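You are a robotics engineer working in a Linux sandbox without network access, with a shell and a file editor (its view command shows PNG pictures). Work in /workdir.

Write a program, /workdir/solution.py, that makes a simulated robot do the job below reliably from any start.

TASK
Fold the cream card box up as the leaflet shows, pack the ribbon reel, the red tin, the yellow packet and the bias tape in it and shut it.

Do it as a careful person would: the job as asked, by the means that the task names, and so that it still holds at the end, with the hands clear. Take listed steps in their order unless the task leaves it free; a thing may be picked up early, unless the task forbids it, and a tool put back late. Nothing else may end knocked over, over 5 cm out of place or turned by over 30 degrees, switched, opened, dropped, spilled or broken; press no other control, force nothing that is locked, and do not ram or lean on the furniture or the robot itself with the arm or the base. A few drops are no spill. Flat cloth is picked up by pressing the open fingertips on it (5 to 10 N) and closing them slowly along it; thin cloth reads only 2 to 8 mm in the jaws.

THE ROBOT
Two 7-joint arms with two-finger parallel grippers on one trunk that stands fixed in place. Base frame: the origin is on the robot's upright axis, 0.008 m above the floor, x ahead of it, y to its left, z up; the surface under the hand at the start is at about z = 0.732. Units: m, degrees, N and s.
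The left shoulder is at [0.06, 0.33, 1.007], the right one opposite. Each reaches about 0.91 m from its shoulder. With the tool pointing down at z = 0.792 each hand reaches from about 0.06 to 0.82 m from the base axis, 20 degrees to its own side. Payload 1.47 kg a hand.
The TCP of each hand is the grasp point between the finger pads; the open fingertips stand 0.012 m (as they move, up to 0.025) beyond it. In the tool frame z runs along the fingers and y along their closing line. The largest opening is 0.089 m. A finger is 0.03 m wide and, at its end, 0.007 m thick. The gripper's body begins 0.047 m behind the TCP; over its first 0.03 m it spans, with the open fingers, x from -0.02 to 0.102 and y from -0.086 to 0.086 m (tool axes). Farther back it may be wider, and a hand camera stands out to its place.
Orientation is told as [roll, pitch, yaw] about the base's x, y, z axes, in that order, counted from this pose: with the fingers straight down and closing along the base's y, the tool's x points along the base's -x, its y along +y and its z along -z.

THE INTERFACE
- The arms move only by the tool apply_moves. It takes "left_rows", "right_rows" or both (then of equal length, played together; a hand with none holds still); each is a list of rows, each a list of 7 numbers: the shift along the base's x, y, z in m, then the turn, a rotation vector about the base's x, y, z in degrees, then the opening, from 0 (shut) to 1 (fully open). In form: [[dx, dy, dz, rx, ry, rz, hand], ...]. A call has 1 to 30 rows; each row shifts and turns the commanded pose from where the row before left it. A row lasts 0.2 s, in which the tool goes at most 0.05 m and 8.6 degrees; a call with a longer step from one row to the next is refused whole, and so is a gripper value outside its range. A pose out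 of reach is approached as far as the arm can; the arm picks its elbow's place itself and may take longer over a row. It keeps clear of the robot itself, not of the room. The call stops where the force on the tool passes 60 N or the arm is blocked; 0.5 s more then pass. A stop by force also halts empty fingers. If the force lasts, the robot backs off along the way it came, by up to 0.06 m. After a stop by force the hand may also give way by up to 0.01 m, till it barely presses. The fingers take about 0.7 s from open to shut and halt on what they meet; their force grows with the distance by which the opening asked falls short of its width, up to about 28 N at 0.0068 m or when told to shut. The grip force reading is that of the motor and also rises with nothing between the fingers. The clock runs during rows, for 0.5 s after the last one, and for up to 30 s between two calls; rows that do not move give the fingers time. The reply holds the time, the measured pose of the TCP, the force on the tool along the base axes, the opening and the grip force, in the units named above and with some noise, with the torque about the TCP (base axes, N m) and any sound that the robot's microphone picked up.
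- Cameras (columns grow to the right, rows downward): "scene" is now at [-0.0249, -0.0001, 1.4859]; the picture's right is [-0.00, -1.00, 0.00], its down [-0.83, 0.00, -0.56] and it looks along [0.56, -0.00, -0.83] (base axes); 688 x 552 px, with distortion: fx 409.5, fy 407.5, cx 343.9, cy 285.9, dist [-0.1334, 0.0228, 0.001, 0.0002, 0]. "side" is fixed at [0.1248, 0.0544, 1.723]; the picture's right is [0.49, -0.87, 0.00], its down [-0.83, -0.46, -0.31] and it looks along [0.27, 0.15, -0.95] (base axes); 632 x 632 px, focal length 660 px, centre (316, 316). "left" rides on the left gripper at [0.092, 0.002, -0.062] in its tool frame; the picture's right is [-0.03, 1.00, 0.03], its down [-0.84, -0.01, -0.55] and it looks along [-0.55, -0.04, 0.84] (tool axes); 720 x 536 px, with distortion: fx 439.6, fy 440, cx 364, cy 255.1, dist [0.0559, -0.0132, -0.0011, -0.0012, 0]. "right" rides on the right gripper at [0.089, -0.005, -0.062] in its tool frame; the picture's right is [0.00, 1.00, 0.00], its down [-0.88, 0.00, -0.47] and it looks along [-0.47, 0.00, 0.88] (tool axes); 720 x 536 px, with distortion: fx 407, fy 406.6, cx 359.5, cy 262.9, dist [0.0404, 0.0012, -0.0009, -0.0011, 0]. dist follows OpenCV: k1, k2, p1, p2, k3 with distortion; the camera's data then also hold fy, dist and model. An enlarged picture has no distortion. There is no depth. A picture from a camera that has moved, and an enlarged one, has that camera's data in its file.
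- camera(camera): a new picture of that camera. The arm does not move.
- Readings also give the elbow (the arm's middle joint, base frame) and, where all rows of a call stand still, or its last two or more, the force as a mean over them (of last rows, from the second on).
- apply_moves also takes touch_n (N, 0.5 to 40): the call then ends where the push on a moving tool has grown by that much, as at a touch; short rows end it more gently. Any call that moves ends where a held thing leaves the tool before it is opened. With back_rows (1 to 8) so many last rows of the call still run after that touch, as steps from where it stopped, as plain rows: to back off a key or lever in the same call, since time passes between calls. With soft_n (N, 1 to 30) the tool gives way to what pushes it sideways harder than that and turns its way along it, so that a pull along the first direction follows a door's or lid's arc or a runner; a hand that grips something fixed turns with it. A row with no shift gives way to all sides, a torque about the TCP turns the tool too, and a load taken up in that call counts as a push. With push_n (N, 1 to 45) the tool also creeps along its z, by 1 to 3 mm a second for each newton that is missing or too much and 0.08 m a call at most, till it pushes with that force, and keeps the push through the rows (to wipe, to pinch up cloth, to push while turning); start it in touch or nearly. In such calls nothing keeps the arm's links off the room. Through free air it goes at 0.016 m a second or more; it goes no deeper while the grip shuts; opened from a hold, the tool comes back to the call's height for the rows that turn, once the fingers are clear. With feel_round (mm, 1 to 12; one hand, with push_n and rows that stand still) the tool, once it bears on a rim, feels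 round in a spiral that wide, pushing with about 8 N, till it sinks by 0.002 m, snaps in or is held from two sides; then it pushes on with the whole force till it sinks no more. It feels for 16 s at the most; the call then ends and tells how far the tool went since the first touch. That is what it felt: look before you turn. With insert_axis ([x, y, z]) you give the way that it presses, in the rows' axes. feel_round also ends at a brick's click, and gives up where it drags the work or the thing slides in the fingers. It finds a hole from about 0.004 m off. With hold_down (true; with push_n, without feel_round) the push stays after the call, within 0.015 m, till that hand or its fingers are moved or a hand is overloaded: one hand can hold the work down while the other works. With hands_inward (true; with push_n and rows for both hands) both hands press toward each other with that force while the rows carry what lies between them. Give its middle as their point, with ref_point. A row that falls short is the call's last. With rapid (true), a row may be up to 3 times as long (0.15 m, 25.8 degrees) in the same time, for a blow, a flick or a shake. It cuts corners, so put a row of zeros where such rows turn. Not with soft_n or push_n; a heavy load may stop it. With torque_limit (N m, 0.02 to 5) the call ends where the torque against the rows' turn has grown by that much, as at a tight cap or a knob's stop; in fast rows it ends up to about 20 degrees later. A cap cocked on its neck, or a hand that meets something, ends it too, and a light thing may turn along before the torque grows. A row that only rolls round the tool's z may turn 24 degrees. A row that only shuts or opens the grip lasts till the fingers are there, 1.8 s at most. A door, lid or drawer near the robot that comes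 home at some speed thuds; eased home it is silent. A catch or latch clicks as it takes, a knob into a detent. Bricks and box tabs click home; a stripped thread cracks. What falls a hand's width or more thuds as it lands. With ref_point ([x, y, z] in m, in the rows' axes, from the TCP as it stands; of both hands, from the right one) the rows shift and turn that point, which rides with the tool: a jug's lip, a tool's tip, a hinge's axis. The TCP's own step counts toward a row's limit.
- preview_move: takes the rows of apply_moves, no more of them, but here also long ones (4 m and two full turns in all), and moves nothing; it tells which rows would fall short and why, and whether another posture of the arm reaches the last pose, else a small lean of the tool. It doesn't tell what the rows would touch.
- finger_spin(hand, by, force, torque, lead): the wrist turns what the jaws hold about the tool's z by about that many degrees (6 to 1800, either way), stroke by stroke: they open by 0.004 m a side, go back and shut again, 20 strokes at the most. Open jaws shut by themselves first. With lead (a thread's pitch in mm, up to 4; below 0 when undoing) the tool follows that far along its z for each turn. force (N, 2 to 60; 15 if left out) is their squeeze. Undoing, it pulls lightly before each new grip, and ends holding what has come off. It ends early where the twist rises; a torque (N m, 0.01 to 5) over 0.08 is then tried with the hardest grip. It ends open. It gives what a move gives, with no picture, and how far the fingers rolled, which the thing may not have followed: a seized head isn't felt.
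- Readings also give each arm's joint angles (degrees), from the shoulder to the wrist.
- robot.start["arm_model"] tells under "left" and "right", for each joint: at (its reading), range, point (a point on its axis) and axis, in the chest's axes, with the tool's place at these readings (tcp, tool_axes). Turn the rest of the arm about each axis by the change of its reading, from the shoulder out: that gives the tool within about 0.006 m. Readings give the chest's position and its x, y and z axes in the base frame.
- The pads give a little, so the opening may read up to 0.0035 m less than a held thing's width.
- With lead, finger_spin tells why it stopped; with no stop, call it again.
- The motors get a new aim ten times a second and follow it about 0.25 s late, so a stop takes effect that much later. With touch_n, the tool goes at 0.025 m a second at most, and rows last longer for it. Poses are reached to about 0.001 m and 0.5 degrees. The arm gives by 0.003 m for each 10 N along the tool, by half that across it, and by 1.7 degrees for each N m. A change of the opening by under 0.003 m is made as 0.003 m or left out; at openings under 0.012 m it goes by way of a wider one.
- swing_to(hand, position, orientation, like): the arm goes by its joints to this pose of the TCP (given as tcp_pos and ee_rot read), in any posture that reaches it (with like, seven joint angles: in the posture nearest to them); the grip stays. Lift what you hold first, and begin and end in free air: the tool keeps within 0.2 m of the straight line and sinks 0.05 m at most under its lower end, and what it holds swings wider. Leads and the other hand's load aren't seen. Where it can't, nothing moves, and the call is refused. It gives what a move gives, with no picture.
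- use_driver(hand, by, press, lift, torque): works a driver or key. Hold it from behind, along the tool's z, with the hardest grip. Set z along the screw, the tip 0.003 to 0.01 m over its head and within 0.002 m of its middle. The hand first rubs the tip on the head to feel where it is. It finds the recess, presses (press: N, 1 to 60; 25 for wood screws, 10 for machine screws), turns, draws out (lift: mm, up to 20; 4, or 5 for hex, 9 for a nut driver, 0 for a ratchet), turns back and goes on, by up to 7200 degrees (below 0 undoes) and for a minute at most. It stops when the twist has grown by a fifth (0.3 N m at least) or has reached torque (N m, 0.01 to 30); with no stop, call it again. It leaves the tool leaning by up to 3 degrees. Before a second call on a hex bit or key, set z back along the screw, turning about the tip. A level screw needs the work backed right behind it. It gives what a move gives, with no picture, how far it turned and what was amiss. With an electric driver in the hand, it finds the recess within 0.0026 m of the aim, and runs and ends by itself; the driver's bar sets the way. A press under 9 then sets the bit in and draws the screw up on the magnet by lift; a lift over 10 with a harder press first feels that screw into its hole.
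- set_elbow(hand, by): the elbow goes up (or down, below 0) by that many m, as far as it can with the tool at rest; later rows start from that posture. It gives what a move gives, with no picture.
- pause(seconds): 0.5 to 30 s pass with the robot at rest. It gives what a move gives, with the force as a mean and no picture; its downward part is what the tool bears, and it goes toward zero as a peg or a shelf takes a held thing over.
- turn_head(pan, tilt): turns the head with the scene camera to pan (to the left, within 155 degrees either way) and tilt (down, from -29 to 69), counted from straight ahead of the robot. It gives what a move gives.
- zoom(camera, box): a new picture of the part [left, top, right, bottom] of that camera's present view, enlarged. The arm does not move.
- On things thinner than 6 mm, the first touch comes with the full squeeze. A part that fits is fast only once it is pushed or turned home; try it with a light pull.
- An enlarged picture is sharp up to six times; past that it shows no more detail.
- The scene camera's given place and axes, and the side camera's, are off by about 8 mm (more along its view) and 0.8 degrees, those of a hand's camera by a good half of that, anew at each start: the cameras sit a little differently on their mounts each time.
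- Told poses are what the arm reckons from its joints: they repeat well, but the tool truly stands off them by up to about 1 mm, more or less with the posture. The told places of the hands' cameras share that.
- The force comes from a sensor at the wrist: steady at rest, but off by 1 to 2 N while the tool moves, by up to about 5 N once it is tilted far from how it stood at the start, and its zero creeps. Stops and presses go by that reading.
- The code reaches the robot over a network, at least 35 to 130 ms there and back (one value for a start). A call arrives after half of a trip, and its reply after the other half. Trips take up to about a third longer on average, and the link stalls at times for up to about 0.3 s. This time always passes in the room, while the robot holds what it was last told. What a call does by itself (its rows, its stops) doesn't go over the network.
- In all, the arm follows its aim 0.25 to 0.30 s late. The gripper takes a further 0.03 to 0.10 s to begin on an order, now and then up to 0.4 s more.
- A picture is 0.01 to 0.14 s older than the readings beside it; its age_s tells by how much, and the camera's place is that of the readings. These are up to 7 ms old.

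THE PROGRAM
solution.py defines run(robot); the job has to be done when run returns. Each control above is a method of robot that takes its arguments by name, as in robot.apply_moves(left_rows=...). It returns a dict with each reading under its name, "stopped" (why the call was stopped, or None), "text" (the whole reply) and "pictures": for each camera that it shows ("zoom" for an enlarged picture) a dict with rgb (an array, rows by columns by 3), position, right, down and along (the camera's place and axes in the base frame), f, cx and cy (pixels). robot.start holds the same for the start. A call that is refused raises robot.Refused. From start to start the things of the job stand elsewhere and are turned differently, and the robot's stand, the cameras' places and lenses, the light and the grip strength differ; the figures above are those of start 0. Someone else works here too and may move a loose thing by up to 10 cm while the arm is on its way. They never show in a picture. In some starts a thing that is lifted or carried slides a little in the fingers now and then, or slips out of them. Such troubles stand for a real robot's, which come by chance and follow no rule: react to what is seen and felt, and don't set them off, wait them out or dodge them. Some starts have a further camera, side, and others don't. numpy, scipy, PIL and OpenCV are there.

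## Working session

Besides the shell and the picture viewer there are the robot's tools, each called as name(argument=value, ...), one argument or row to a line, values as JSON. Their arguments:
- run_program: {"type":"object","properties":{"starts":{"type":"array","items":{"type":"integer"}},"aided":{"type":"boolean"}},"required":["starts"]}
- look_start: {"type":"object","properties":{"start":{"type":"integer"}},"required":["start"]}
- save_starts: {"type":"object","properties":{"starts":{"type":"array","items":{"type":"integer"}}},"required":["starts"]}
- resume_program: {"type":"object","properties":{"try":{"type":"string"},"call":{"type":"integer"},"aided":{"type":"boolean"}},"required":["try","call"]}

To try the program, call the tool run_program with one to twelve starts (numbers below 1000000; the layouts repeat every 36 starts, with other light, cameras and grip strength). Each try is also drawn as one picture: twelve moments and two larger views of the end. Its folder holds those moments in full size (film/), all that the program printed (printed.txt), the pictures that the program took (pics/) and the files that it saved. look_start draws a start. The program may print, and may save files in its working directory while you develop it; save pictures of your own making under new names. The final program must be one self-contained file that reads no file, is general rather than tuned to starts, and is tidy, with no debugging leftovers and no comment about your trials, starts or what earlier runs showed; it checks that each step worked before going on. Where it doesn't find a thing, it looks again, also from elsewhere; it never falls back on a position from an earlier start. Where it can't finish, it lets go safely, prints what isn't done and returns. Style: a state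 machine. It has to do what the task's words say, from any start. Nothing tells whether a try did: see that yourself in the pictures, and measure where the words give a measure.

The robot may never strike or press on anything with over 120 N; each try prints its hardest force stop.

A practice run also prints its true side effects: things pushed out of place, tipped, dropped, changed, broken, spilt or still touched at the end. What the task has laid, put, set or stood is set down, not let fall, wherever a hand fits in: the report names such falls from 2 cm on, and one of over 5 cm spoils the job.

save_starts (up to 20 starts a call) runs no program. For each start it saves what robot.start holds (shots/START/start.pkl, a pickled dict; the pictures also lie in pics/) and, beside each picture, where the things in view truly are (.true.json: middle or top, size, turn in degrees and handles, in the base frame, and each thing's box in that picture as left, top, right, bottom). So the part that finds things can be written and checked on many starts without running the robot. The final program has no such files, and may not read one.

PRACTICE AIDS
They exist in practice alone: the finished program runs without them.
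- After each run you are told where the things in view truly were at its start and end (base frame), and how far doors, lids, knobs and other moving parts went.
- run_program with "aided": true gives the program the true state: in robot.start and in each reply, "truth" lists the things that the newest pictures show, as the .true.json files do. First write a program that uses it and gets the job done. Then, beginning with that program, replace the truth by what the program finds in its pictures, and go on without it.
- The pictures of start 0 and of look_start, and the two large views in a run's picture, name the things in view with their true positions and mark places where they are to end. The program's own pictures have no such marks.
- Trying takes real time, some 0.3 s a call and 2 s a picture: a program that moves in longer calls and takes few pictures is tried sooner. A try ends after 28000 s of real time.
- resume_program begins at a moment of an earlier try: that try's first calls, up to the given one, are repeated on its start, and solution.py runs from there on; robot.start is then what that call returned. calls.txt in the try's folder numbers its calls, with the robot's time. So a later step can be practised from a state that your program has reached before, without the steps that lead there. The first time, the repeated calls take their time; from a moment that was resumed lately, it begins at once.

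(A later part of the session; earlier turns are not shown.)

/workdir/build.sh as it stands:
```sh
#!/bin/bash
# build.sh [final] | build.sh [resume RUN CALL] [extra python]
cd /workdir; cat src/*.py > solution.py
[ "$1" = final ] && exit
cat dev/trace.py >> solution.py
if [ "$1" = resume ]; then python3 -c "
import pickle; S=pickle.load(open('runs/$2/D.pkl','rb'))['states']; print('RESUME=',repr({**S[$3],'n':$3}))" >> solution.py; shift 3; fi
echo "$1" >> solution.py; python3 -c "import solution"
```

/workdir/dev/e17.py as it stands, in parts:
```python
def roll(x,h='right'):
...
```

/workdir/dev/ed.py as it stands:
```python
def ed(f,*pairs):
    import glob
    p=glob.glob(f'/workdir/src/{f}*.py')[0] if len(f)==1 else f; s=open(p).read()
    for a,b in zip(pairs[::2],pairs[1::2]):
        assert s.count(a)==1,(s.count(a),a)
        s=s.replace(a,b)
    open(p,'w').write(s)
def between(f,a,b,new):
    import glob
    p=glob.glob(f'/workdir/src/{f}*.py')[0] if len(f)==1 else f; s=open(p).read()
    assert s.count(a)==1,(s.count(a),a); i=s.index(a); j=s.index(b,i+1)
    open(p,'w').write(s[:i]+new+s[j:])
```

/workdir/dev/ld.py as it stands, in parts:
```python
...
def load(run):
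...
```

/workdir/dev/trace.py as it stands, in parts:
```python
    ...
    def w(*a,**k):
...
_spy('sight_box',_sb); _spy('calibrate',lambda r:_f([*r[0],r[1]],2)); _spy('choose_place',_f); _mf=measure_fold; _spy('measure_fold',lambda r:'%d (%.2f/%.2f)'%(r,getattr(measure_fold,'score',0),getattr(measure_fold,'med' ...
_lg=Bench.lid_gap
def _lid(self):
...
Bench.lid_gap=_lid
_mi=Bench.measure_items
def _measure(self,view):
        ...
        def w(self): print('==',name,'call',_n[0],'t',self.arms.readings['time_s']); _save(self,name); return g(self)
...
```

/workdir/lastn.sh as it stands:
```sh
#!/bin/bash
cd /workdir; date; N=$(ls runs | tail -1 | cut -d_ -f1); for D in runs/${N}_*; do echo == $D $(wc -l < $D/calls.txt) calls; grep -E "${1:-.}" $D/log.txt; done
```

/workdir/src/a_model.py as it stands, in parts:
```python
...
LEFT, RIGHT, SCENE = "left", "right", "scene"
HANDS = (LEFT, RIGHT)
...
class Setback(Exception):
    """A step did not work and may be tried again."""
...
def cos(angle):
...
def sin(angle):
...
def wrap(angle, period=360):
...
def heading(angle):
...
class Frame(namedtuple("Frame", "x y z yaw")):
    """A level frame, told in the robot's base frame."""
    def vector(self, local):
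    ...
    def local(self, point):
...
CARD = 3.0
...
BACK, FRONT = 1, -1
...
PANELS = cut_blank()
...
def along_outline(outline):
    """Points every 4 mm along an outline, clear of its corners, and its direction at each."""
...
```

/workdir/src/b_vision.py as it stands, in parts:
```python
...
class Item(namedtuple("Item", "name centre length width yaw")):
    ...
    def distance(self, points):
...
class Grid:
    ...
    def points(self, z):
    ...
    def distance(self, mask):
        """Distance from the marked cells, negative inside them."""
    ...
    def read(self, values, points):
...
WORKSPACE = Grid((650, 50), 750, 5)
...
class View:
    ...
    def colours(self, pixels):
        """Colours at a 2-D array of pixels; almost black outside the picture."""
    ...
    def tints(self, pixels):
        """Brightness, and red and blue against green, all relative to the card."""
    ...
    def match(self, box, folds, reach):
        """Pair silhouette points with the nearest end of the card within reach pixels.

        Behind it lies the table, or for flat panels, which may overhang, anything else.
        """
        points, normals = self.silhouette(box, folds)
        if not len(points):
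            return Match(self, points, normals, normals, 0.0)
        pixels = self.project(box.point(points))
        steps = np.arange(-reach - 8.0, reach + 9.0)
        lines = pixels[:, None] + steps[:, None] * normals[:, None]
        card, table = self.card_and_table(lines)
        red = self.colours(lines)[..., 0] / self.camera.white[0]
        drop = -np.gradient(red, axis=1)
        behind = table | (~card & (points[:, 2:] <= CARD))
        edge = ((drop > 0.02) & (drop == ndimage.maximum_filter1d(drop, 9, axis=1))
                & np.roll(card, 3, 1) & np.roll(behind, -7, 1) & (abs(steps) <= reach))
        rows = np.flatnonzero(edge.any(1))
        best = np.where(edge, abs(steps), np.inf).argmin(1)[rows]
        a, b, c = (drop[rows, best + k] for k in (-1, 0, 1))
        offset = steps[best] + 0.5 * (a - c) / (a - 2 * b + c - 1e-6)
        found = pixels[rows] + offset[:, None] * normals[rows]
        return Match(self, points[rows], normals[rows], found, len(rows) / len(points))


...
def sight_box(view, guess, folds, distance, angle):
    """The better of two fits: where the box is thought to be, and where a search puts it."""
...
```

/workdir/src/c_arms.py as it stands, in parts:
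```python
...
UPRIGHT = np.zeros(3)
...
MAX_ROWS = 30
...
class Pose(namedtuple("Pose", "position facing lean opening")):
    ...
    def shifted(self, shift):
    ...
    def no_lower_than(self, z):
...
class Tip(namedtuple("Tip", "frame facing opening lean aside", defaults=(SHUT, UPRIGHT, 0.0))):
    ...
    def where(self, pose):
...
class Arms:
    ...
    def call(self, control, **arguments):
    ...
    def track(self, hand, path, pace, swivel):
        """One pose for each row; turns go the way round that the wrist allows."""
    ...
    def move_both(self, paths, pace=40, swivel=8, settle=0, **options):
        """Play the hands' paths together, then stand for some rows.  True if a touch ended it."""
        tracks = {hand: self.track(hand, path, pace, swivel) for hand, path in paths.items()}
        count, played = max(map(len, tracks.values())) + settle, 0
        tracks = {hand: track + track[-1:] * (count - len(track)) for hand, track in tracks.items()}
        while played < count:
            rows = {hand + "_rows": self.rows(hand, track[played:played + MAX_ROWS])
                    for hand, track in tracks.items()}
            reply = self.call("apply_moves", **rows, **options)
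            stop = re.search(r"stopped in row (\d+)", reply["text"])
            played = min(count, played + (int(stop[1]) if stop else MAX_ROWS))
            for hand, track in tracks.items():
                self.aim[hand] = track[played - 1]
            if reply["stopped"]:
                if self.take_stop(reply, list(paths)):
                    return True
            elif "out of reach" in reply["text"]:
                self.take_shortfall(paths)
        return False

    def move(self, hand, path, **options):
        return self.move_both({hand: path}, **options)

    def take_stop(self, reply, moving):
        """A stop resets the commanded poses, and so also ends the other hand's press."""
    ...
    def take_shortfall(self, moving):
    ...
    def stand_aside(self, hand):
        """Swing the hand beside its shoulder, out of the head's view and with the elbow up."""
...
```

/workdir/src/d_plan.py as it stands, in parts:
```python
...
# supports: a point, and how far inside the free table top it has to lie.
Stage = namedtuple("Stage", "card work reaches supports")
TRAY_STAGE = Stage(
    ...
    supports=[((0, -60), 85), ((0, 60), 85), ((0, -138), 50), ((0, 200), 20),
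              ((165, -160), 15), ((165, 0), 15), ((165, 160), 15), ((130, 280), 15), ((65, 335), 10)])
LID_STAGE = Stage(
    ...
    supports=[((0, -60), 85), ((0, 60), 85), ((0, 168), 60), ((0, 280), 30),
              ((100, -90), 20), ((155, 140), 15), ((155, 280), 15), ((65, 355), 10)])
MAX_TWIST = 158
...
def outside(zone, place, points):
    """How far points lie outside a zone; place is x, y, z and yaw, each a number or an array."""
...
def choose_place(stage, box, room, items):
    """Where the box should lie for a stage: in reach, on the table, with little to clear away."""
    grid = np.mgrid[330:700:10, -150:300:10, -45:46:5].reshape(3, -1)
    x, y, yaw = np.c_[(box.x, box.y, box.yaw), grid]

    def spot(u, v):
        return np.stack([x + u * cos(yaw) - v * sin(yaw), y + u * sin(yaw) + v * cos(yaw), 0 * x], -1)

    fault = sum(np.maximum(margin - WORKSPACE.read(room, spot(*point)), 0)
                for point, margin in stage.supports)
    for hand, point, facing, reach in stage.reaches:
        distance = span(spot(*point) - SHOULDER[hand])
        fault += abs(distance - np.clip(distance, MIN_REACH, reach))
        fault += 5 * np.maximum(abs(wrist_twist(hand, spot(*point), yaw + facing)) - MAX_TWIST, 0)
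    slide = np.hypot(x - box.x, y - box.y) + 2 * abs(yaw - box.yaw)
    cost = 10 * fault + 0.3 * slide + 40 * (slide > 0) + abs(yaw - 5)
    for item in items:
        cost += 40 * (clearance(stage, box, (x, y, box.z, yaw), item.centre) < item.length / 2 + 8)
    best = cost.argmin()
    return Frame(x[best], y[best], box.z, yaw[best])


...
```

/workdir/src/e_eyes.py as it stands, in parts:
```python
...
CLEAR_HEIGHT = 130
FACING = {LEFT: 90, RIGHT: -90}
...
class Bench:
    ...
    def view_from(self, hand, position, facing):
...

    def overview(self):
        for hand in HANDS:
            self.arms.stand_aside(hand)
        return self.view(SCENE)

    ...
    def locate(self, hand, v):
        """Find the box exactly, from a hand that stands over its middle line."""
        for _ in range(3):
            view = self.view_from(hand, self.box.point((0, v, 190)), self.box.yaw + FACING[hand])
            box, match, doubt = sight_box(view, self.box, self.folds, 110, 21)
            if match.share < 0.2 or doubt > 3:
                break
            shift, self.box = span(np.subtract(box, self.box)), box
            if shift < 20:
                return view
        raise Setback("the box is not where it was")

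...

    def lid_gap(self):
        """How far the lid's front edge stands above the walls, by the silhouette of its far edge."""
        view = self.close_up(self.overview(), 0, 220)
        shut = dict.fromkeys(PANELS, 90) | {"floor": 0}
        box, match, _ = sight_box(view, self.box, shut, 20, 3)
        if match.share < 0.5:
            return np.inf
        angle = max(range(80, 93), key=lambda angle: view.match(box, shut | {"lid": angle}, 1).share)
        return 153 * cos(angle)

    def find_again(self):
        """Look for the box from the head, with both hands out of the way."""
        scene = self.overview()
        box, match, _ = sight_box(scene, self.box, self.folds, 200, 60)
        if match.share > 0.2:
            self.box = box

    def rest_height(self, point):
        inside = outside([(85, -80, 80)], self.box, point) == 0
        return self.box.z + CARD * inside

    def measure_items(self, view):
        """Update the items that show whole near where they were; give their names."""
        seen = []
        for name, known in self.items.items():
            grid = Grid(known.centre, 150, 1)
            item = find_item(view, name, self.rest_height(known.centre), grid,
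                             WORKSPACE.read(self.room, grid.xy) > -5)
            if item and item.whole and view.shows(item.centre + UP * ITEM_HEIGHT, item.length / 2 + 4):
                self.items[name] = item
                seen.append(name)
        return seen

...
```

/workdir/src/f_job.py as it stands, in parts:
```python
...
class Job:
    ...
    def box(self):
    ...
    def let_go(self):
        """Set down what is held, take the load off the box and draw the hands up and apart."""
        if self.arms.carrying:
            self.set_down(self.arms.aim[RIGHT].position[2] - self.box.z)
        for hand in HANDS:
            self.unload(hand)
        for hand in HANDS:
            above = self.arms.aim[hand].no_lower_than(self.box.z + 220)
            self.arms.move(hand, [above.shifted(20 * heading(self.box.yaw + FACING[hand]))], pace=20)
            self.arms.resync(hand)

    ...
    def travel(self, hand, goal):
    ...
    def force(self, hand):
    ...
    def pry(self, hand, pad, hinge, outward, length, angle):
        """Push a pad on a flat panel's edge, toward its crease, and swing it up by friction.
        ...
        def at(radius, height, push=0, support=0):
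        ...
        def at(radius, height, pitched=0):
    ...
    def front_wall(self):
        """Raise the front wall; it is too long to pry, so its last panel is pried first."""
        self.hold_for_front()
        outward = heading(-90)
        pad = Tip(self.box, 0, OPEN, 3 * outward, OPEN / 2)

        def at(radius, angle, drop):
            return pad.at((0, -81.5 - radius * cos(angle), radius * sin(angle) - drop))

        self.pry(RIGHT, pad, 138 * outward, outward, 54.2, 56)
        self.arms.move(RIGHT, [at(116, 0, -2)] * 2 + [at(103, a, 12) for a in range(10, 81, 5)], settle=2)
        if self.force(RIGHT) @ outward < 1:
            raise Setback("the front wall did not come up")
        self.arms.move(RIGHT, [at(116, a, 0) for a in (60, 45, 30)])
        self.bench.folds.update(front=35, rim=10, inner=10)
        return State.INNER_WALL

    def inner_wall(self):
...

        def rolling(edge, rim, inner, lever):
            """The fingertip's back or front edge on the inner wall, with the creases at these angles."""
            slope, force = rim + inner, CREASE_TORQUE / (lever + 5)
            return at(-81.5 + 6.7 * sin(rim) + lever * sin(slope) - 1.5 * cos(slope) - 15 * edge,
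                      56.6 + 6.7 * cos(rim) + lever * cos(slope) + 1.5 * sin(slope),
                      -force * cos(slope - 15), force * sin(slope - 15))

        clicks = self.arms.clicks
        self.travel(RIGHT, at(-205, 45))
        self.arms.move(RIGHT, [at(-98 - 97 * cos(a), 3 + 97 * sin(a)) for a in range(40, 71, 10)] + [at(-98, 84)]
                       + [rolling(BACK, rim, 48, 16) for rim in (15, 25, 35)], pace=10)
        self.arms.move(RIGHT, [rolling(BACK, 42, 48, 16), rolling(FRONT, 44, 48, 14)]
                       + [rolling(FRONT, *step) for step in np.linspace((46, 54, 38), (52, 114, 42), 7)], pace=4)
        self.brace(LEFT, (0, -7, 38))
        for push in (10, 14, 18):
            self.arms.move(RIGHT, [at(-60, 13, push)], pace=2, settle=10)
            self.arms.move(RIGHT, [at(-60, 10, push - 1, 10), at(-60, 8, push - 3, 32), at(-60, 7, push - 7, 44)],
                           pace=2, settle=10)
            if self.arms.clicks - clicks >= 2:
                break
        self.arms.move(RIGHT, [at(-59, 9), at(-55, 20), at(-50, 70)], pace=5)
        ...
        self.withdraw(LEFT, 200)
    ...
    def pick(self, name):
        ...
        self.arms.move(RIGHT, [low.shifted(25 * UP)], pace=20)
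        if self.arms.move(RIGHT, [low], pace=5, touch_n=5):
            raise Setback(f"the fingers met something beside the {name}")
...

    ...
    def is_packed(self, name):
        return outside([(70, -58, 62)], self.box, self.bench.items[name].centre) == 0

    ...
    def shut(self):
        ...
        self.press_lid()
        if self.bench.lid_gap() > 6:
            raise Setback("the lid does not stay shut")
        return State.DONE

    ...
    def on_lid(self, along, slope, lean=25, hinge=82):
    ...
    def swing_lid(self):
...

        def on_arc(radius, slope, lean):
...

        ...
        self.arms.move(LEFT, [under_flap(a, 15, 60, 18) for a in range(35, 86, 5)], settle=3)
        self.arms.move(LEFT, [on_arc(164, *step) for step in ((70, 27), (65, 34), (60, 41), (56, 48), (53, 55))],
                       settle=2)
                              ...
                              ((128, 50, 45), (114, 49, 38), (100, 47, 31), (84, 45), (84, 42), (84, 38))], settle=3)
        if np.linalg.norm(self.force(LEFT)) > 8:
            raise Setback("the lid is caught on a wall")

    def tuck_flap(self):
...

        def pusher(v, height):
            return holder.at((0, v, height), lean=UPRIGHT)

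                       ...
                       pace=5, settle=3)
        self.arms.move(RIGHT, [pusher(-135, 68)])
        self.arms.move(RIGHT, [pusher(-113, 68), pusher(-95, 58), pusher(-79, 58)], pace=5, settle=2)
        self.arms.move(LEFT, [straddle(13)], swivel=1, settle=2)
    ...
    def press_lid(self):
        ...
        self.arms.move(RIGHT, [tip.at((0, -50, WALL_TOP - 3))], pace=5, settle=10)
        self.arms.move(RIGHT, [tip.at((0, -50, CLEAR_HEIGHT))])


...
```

View /workdir/m.png

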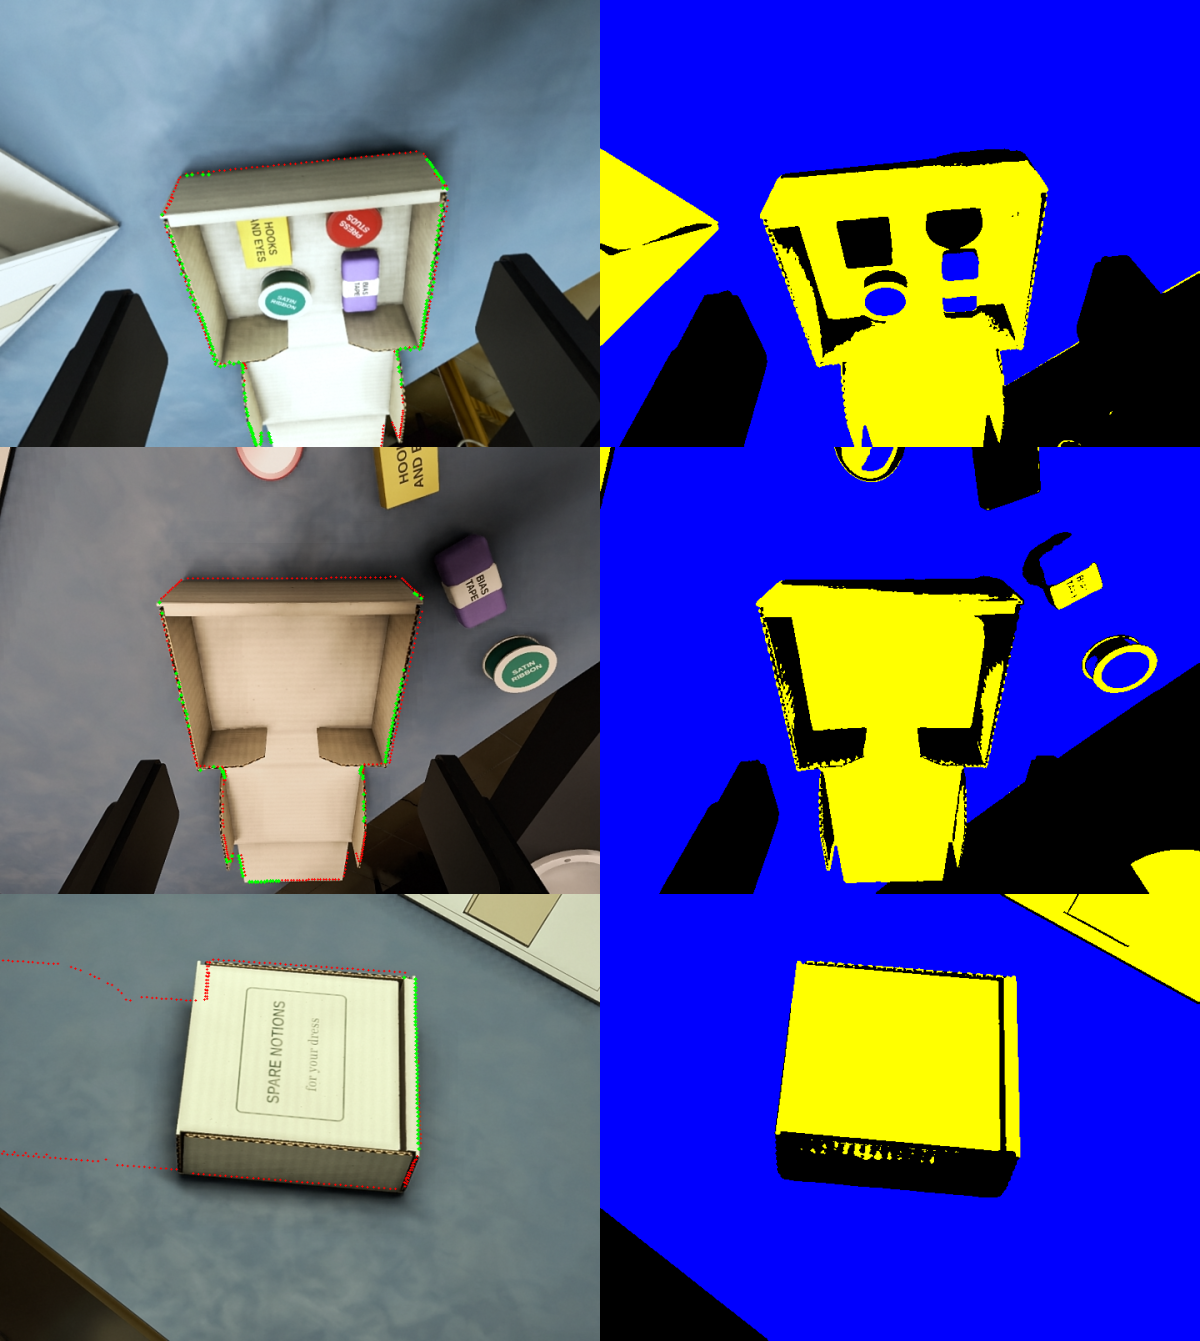

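```bash
cd /workdir && cat > dev/tloc2.py <<'E'
exec(open('/workdir/dev/ld.py').read())
from multiprocessing import Pool
pat=sys.argv[1]; D=float(sys.argv[2])
def one(d):
    run=d.split('/')[-2]; V,S=load(run); out=[]; rng=np.random.default_rng(0)
    bad=[int(l.split()[3]) for l in open(d[:-5]+'log.txt') if l.startswith('==') and l.split()[1] in('inner_wall','shut','front_wall')]
    names=[l.split()[1] for l in open(d[:-5]+'log.txt') if l.startswith('==') and l.split()[1] in('inner_wall','shut','front_wall')]
    lim=min([b for i,b in enumerate(bad) if i and names[i-1]==names[i]]+[9999])
    for v in V:
        if 'locate' not in v['where'] or v['n']>lim: continue
        t=v['truth']['cream card box']; f=dict(v['folds'])
        g=Frame(*(v['box']+np.r_[D*rng.uniform(.3,1)*heading(rng.uniform(0,360)),D*.15*rng.uniform(-1,1)]))
        r=sight_box(v['view'],g,f,110,21); e=np.r_[r.box.local(1000*np.array(t['centre']))[:2],wrap(t['yaw']-r.box.yaw,180)]
        k=(v['cam'],int(round(v['box'].local(v['view'].eye)[1]/50)*50),'flap' if 'flap' in f else 'tray' if 'front' in f else 'sides' if f else 'flat')
        out.append((k,run,v['n'],r.match.share,r.doubt,e))
    return out
R=sum(Pool(8).map(one,sorted(glob.glob(f'/workdir/runs/{pat}/D.pkl'))),[])
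for k in sorted({r[0] for r in R}):
    Q=[r for r in R if r[0]==k]; E=np.array([r[5] for r in Q]); w=Q[abs(E).max(1).argmax()]
    print(k,len(Q),'share>%.2f doubt<%.1f'%(min(r[3] for r in Q),max(r[4] for r in Q)),'mean',E.mean(0),'max',abs(E).max(0),w[1][4:],w[2])
E
python3 dev/tloc2.py '064*' 5; cp src/b_vision.py /tmp/b0.py; python3 - <<'E'
exec(open('/workdir/dev/ed.py').read())
between('b','        red = self.colours(lines)','        rows = np.flat','''        light, red, blue = self.tints(lines)
        flat = points[:, 2:] <= CARD
        hue = np.clip((red - blue) / self.camera.table_blue, -1, 0)
        drop = -np.gradient(0.2 * hue + flat * light, axis=1)
        ends = np.where(flat, np.roll(card, 3, 1) & np.roll(~card, -7, 1),
                        np.roll(~table, 3, 1) & np.roll(table, -3, 1))
        edge = (drop > 0.02) & (drop == ndimage.maximum_filter1d(drop, 9, axis=1)) & ends & (abs(steps) <= reach)
''')
ed('b','Behind it lies the table, or for flat panels, which may overhang, anything else.','Raised panels may be shaded, so only their hue tells them from the table.\n        Flat ones are bright, but may overhang it.')
E
echo; python3 dev/tloc2.py '064*' 5
```

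```text
('left', 200, 'flat') 32 share>0.51 doubt<0.6 mean [0.2 0.  0.1] max [1.5 1.3 0.6] start14 58
('left', 200, 'sides') 33 share>0.41 doubt<1.0 mean [-0.   0.1 -0. ] max [1.5 1.9 0.5] start15 106
('left', 250, 'sides') 1 share>0.81 doubt<0.7 mean [-0.  -0.8  0.1] max [0.  0.8 0.1] start10 105
('left', 400, 'tray') 30 share>0.41 doubt<1.7 mean [0.6 0.  0.1] max [2.  1.1 0.6] start33 232
('right', -250, 'flap') 1 share>0.90 doubt<0.9 mean [-1.2 -0.1 -0.7] max [1.2 0.1 0.7] start14 329
('right', -250, 'tray') 2 share>0.58 doubt<1.3 mean [-1.9 -0.4 -0.1] max [2.7 0.5 0.4] start27 187
('right', -200, 'flap') 4 share>0.28 doubt<3.4 mean [ 0.1 -1.8 -0. ] max [2.7 3.6 0.2] start33 314
('right', -200, 'sides') 32 share>0.56 doubt<1.1 mean [ 0.1 -0.2  0. ] max [1.7 1.9 0.4] start3 103
('right', -200, 'tray') 8 share>0.56 doubt<2.2 mean [ 0.7 -1.3  0.2] max [2.5 4.2 0.5] start33 186
('right', -150, 'flap') 30 share>0.29 doubt<1.9 mean [ 0.6 -0.9  0. ] max [3.7 3.2 0.6] start15 262

('left', 200, 'flat') 32 share>0.52 doubt<0.6 mean [0.2 0.  0.1] max [1.6 1.3 0.6] start14 58
('left', 200, 'sides') 33 share>0.37 doubt<1.0 mean [-0.2  0.  -0. ] max [1.6 1.8 0.7] start15 106
('left', 250, 'sides') 1 share>0.76 doubt<0.8 mean [-0.1 -0.8  0.1] max [0.1 0.8 0.1] start10 105
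('left', 400, 'tray') 30 share>0.57 doubt<1.2 mean [ 0.6 -0.   0.2] max [2.1 1.1 0.6] start14 228
('right', -250, 'flap') 1 share>0.79 doubt<1.6 mean [-0.8  0.6 -0.9] max [0.8 0.6 0.9] start14 329
('right', -250, 'tray') 2 share>0.79 doubt<1.0 mean [-0.8  0.3  0.1] max [1.  0.5 0.6] start14 206
('right', -200, 'flap') 4 share>0.61 doubt<1.5 mean [0.6 0.6 0.5] max [2.4 1.4 1. ] start15 294
('right', -200, 'sides') 32 share>0.55 doubt<1.3 mean [0. 0. 0.] max [1.6 1.7 0.4] start3 103
('right', -200, 'tray') 8 share>0.65 doubt<1.3 mean [ 0.6 -0.3  0.2] max [2.  2.3 0.7] start15 173
('right', -150, 'flap') 30 share>0.59 doubt<1.2 mean [0.4 0.2 0.3] max [2.4 1.2 1. ] start15 292
```

```bash
cd /workdir && python3 - <<'E'
exec(open('/workdir/dev/ed.py').read())
between('f','        self.arms.move(LEFT, [on_arc(164','        if np.linalg.norm(self.force(LEFT)) > 8','''        self.bench.folds.update(back=49, lid=20)
        self.arms.move(LEFT, [on_arc(167, *step) for step in ((70, 29), (65, 38), (60, 47), (56, 55), (54, 61))],
                       settle=2)
        self.arms.move(LEFT, [on_arc(136, 54, 57)], pace=10, settle=1)
        self.arms.move(LEFT, [self.on_lid(*step) for step in
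                              ((128, 47, 43), (114, 46, 37), (100, 45, 31), (84, 44), (84, 38))], settle=3)
''')
ed('f','''        def pusher(v, height):
            return holder.at((0, v, height), lean=UPRIGHT)''','''        def pusher(v, height, lean=0):
            return holder.at((0, v, height), lean=lean * heading(90))''',
'pusher(-135, 68)]','pusher(-140, 78, 12)]',
'[pusher(-113, 68), pusher(-95, 58), pusher(-79, 58)], pace=5, settle=2)','[pusher(-116, 76, 12), pusher(-98, 65, 8), pusher(-80, 63), pusher(-79, 58)],\n                       pace=5, settle=2)\n        self.bench.folds["lid"] = 43',
'no_lower_than(self.box.z + 220)','no_lower_than(self.box.z + 260)',
'pace=5, touch_n=5)','pace=5, touch_n=7)',
'''        self.pry(RIGHT, pad, 138 * outward, outward, 54.2, 56)
''','''        if "inner" not in self.bench.folds:
            self.pry(RIGHT, pad, 138 * outward, outward, 54.2, 56)
            self.bench.folds["inner"] = 20
        else:
            self.travel(RIGHT, at(116, 0, -2))
''',
'''        if self.force(RIGHT) @ outward < 1:
            raise Setback("the front wall did not come up")
        self.arms.move(RIGHT, [at(116, a, 0) for a in (60, 45, 30)])
        self.bench.folds.update(front=35, rim=10, inner=10)
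''','''        loaded = self.force(RIGHT)
        self.arms.move(RIGHT, [at(116, a, 0) for a in (60, 45, 30)], settle=2)
        if np.linalg.norm(loaded - self.force(RIGHT)) < 1:
            raise Setback("the front wall did not come up")
        self.bench.folds.update(front=25, rim=3)
''')
between('f','        clicks = self.arms.clicks\n','        self.arms.move(RIGHT, [rolling(BACK, 42','''        def rising(radius, angles):
            return [at(-98 - radius * cos(a), 3 + radius * sin(a)) for a in angles]

        clicks = self.arms.clicks
        if self.bench.folds["inner"] < 45:
            path = rising(97, range(40, 71, 10)) + [at(-98, 84)] + [rolling(BACK, a, 48, 16) for a in (15, 25, 35)]
        else:
            path = rising(45, range(15, 91, 15)) + [at(-98, 57), at(-93, 63)]
        self.travel(RIGHT, path[0].shifted(self.box.vector((0, -35, -5))))
        self.arms.move(RIGHT, path, pace=10)
        self.bench.folds.update(front=48, rim=30, inner=70)
''')
ed('f','''        for push in (10, 14, 18):
            self.arms.move(RIGHT, [at(-60, 13, push)], pace=2, settle=10)
            self.arms.move(RIGHT, [at(-60, 10, push - 1, 10), at(-60, 8, push - 3, 32), at(-60, 7, push - 7, 44)],
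                           pace=2, settle=10)''','''        for push in (9, 11, 14):
            self.arms.move(RIGHT, [at(-60, 13, push)], pace=2, settle=5)
            self.arms.move(RIGHT, [at(-60, 10, push - 1, 10), at(-60, 8, push - 3, 32), at(-60, 7, push - 6, 43)],
                           pace=2, settle=10)''')
between('c','        count, played = max','    def move(self','''        count = max(map(len, tracks.values())) + settle
        tracks = {hand: track + track[-1:] * (count - len(track)) for hand, track in tracks.items()}
        rows = {hand + "_rows": self.rows(hand, track[:MAX_ROWS]) for hand, track in tracks.items()}
        reply = self.call("apply_moves", **rows, **options)
        stop = re.search(r"stopped in row (\\d+)", reply["text"])
        played = min(count, int(stop[1]) if stop else MAX_ROWS)
        self.aim.update({hand: track[played - 1] for hand, track in tracks.items()})
        if reply["stopped"]:
            if self.take_stop(reply, list(paths)):
                return True
            played = min(played, count - 1)
        elif "out of reach" in reply["text"]:
            self.take_shortfall(paths)
        rest = {hand: track[played:] for hand, track in tracks.items()}
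        return played < count and self.move_both(rest, pace, swivel, **options)

''')
ed('d','''Stage = namedtuple("Stage", "card work reaches supports")''','''# brink: a point that is pried at, on the table or beyond it, but not at its very edge.
Stage = namedtuple("Stage", "card work reaches supports brink")''',
'((65, 335), 10)])','((65, 335), 10)],\n    brink=(-143, 38))','((65, 355), 10)])','((65, 355), 10)],\n    brink=(-130, 238))',
'''    for hand, point, facing, reach in stage.reaches:''','''    fault += np.maximum(20 - abs(WORKSPACE.read(room, spot(*stage.brink))), 0)
    for hand, point, facing, reach in stage.reaches:''')
E
cat > dev/tlid.py <<'E'
exec(open('/workdir/dev/ld.py').read())
for d in sorted(glob.glob(f'/workdir/runs/{sys.argv[1]}/D.pkl')):
    run=d.split('/')[-2]; V,S=load(run)
    for v in V:
        if 'close_up' in v['where'] and 'lid_gap' in v['where']:
            shut=dict.fromkeys(PANELS,90)|{'floor':0}; box,m,dd=sight_box(v['view'],v['box'],shut,20,3)
            print(run,'%.2f'%m.share,[int(100*v['view'].match(box,shut|{'lid':a},2).share) for a in range(80,95,2)])
E
python3 dev/tlid.py '064*'
```

```text
064_start14 0.58 [51, 51, 54, 55, 53, 46, 53, 53]
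064_start16 0.86 [45, 46, 48, 51, 56, 47, 54, 55]
064_start27 0.54 [27, 34, 37, 39, 47, 52, 47, 50]
064_start33 0.60 [40, 38, 40, 44, 52, 57, 50, 50]
```

```bash
cd /workdir && python3 - <<'E'
exec(open('/workdir/dev/ed.py').read())
between('e','    def lid_gap(self):','    def find_again','')
between('/workdir/dev/trace.py','_lg=Bench','_mi=Bench','')
ed('f','''        if self.bench.lid_gap() > 6:
            raise Setback("the lid does not stay shut")
''','''        if self.bench.measure_items(self.bench.view_over(RIGHT, -60)):
            raise Setback("the lid sprang open")
        for hand in HANDS:
            self.arms.stand_aside(hand)
''','''        self.arms.move(RIGHT, [tip.at((0, -50, CLEAR_HEIGHT))])
''','''        if self.force(RIGHT)[2] > 10:
            raise Setback("the lid does not go down")
''','''        return outside([(70, -58, 62)], self.box, self.bench.items[name].centre) == 0''',
'''        """Whether an item lies in the box, clear of where the wings and the flap will go."""
        item = self.bench.items[name]
        lining, _ = along_outline(np.array([(80, -67, 0), (80, 76, 0), (-80, 76, 0), (-80, -67, 0)]))
        return self.bench.in_box(item) and item.distance(self.box.point(lining)).min() > 0''')
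between('e','    def rest_height','    def measure_items','''    def in_box(self, item):
        return outside([(85, -80, 80)], self.box, item.centre) == 0

''')
ed('e','self.rest_height(known.centre)','self.box.z + CARD * self.in_box(known)',
'''            view = self.view_from(hand, self.box.point((0, v, 190)), self.box.yaw + FACING[hand])
''','''            view = self.view_over(hand, v)
''','''    def overview(self):''','''    def view_over(self, hand, v):
        return self.view_from(hand, self.box.point((0, v, 190)), self.box.yaw + FACING[hand])

    def overview(self):''')
E
./build.sh; sed -i 's/grep -E "${1:-.}" $D\/log.txt/grep -E "${1:-Setback|END|Error|limit at|blocked|Not done|The box is}" $D\/log.txt | cut -c1-150 | uniq -c/' lastn.sh
```

```text
(no output)
```

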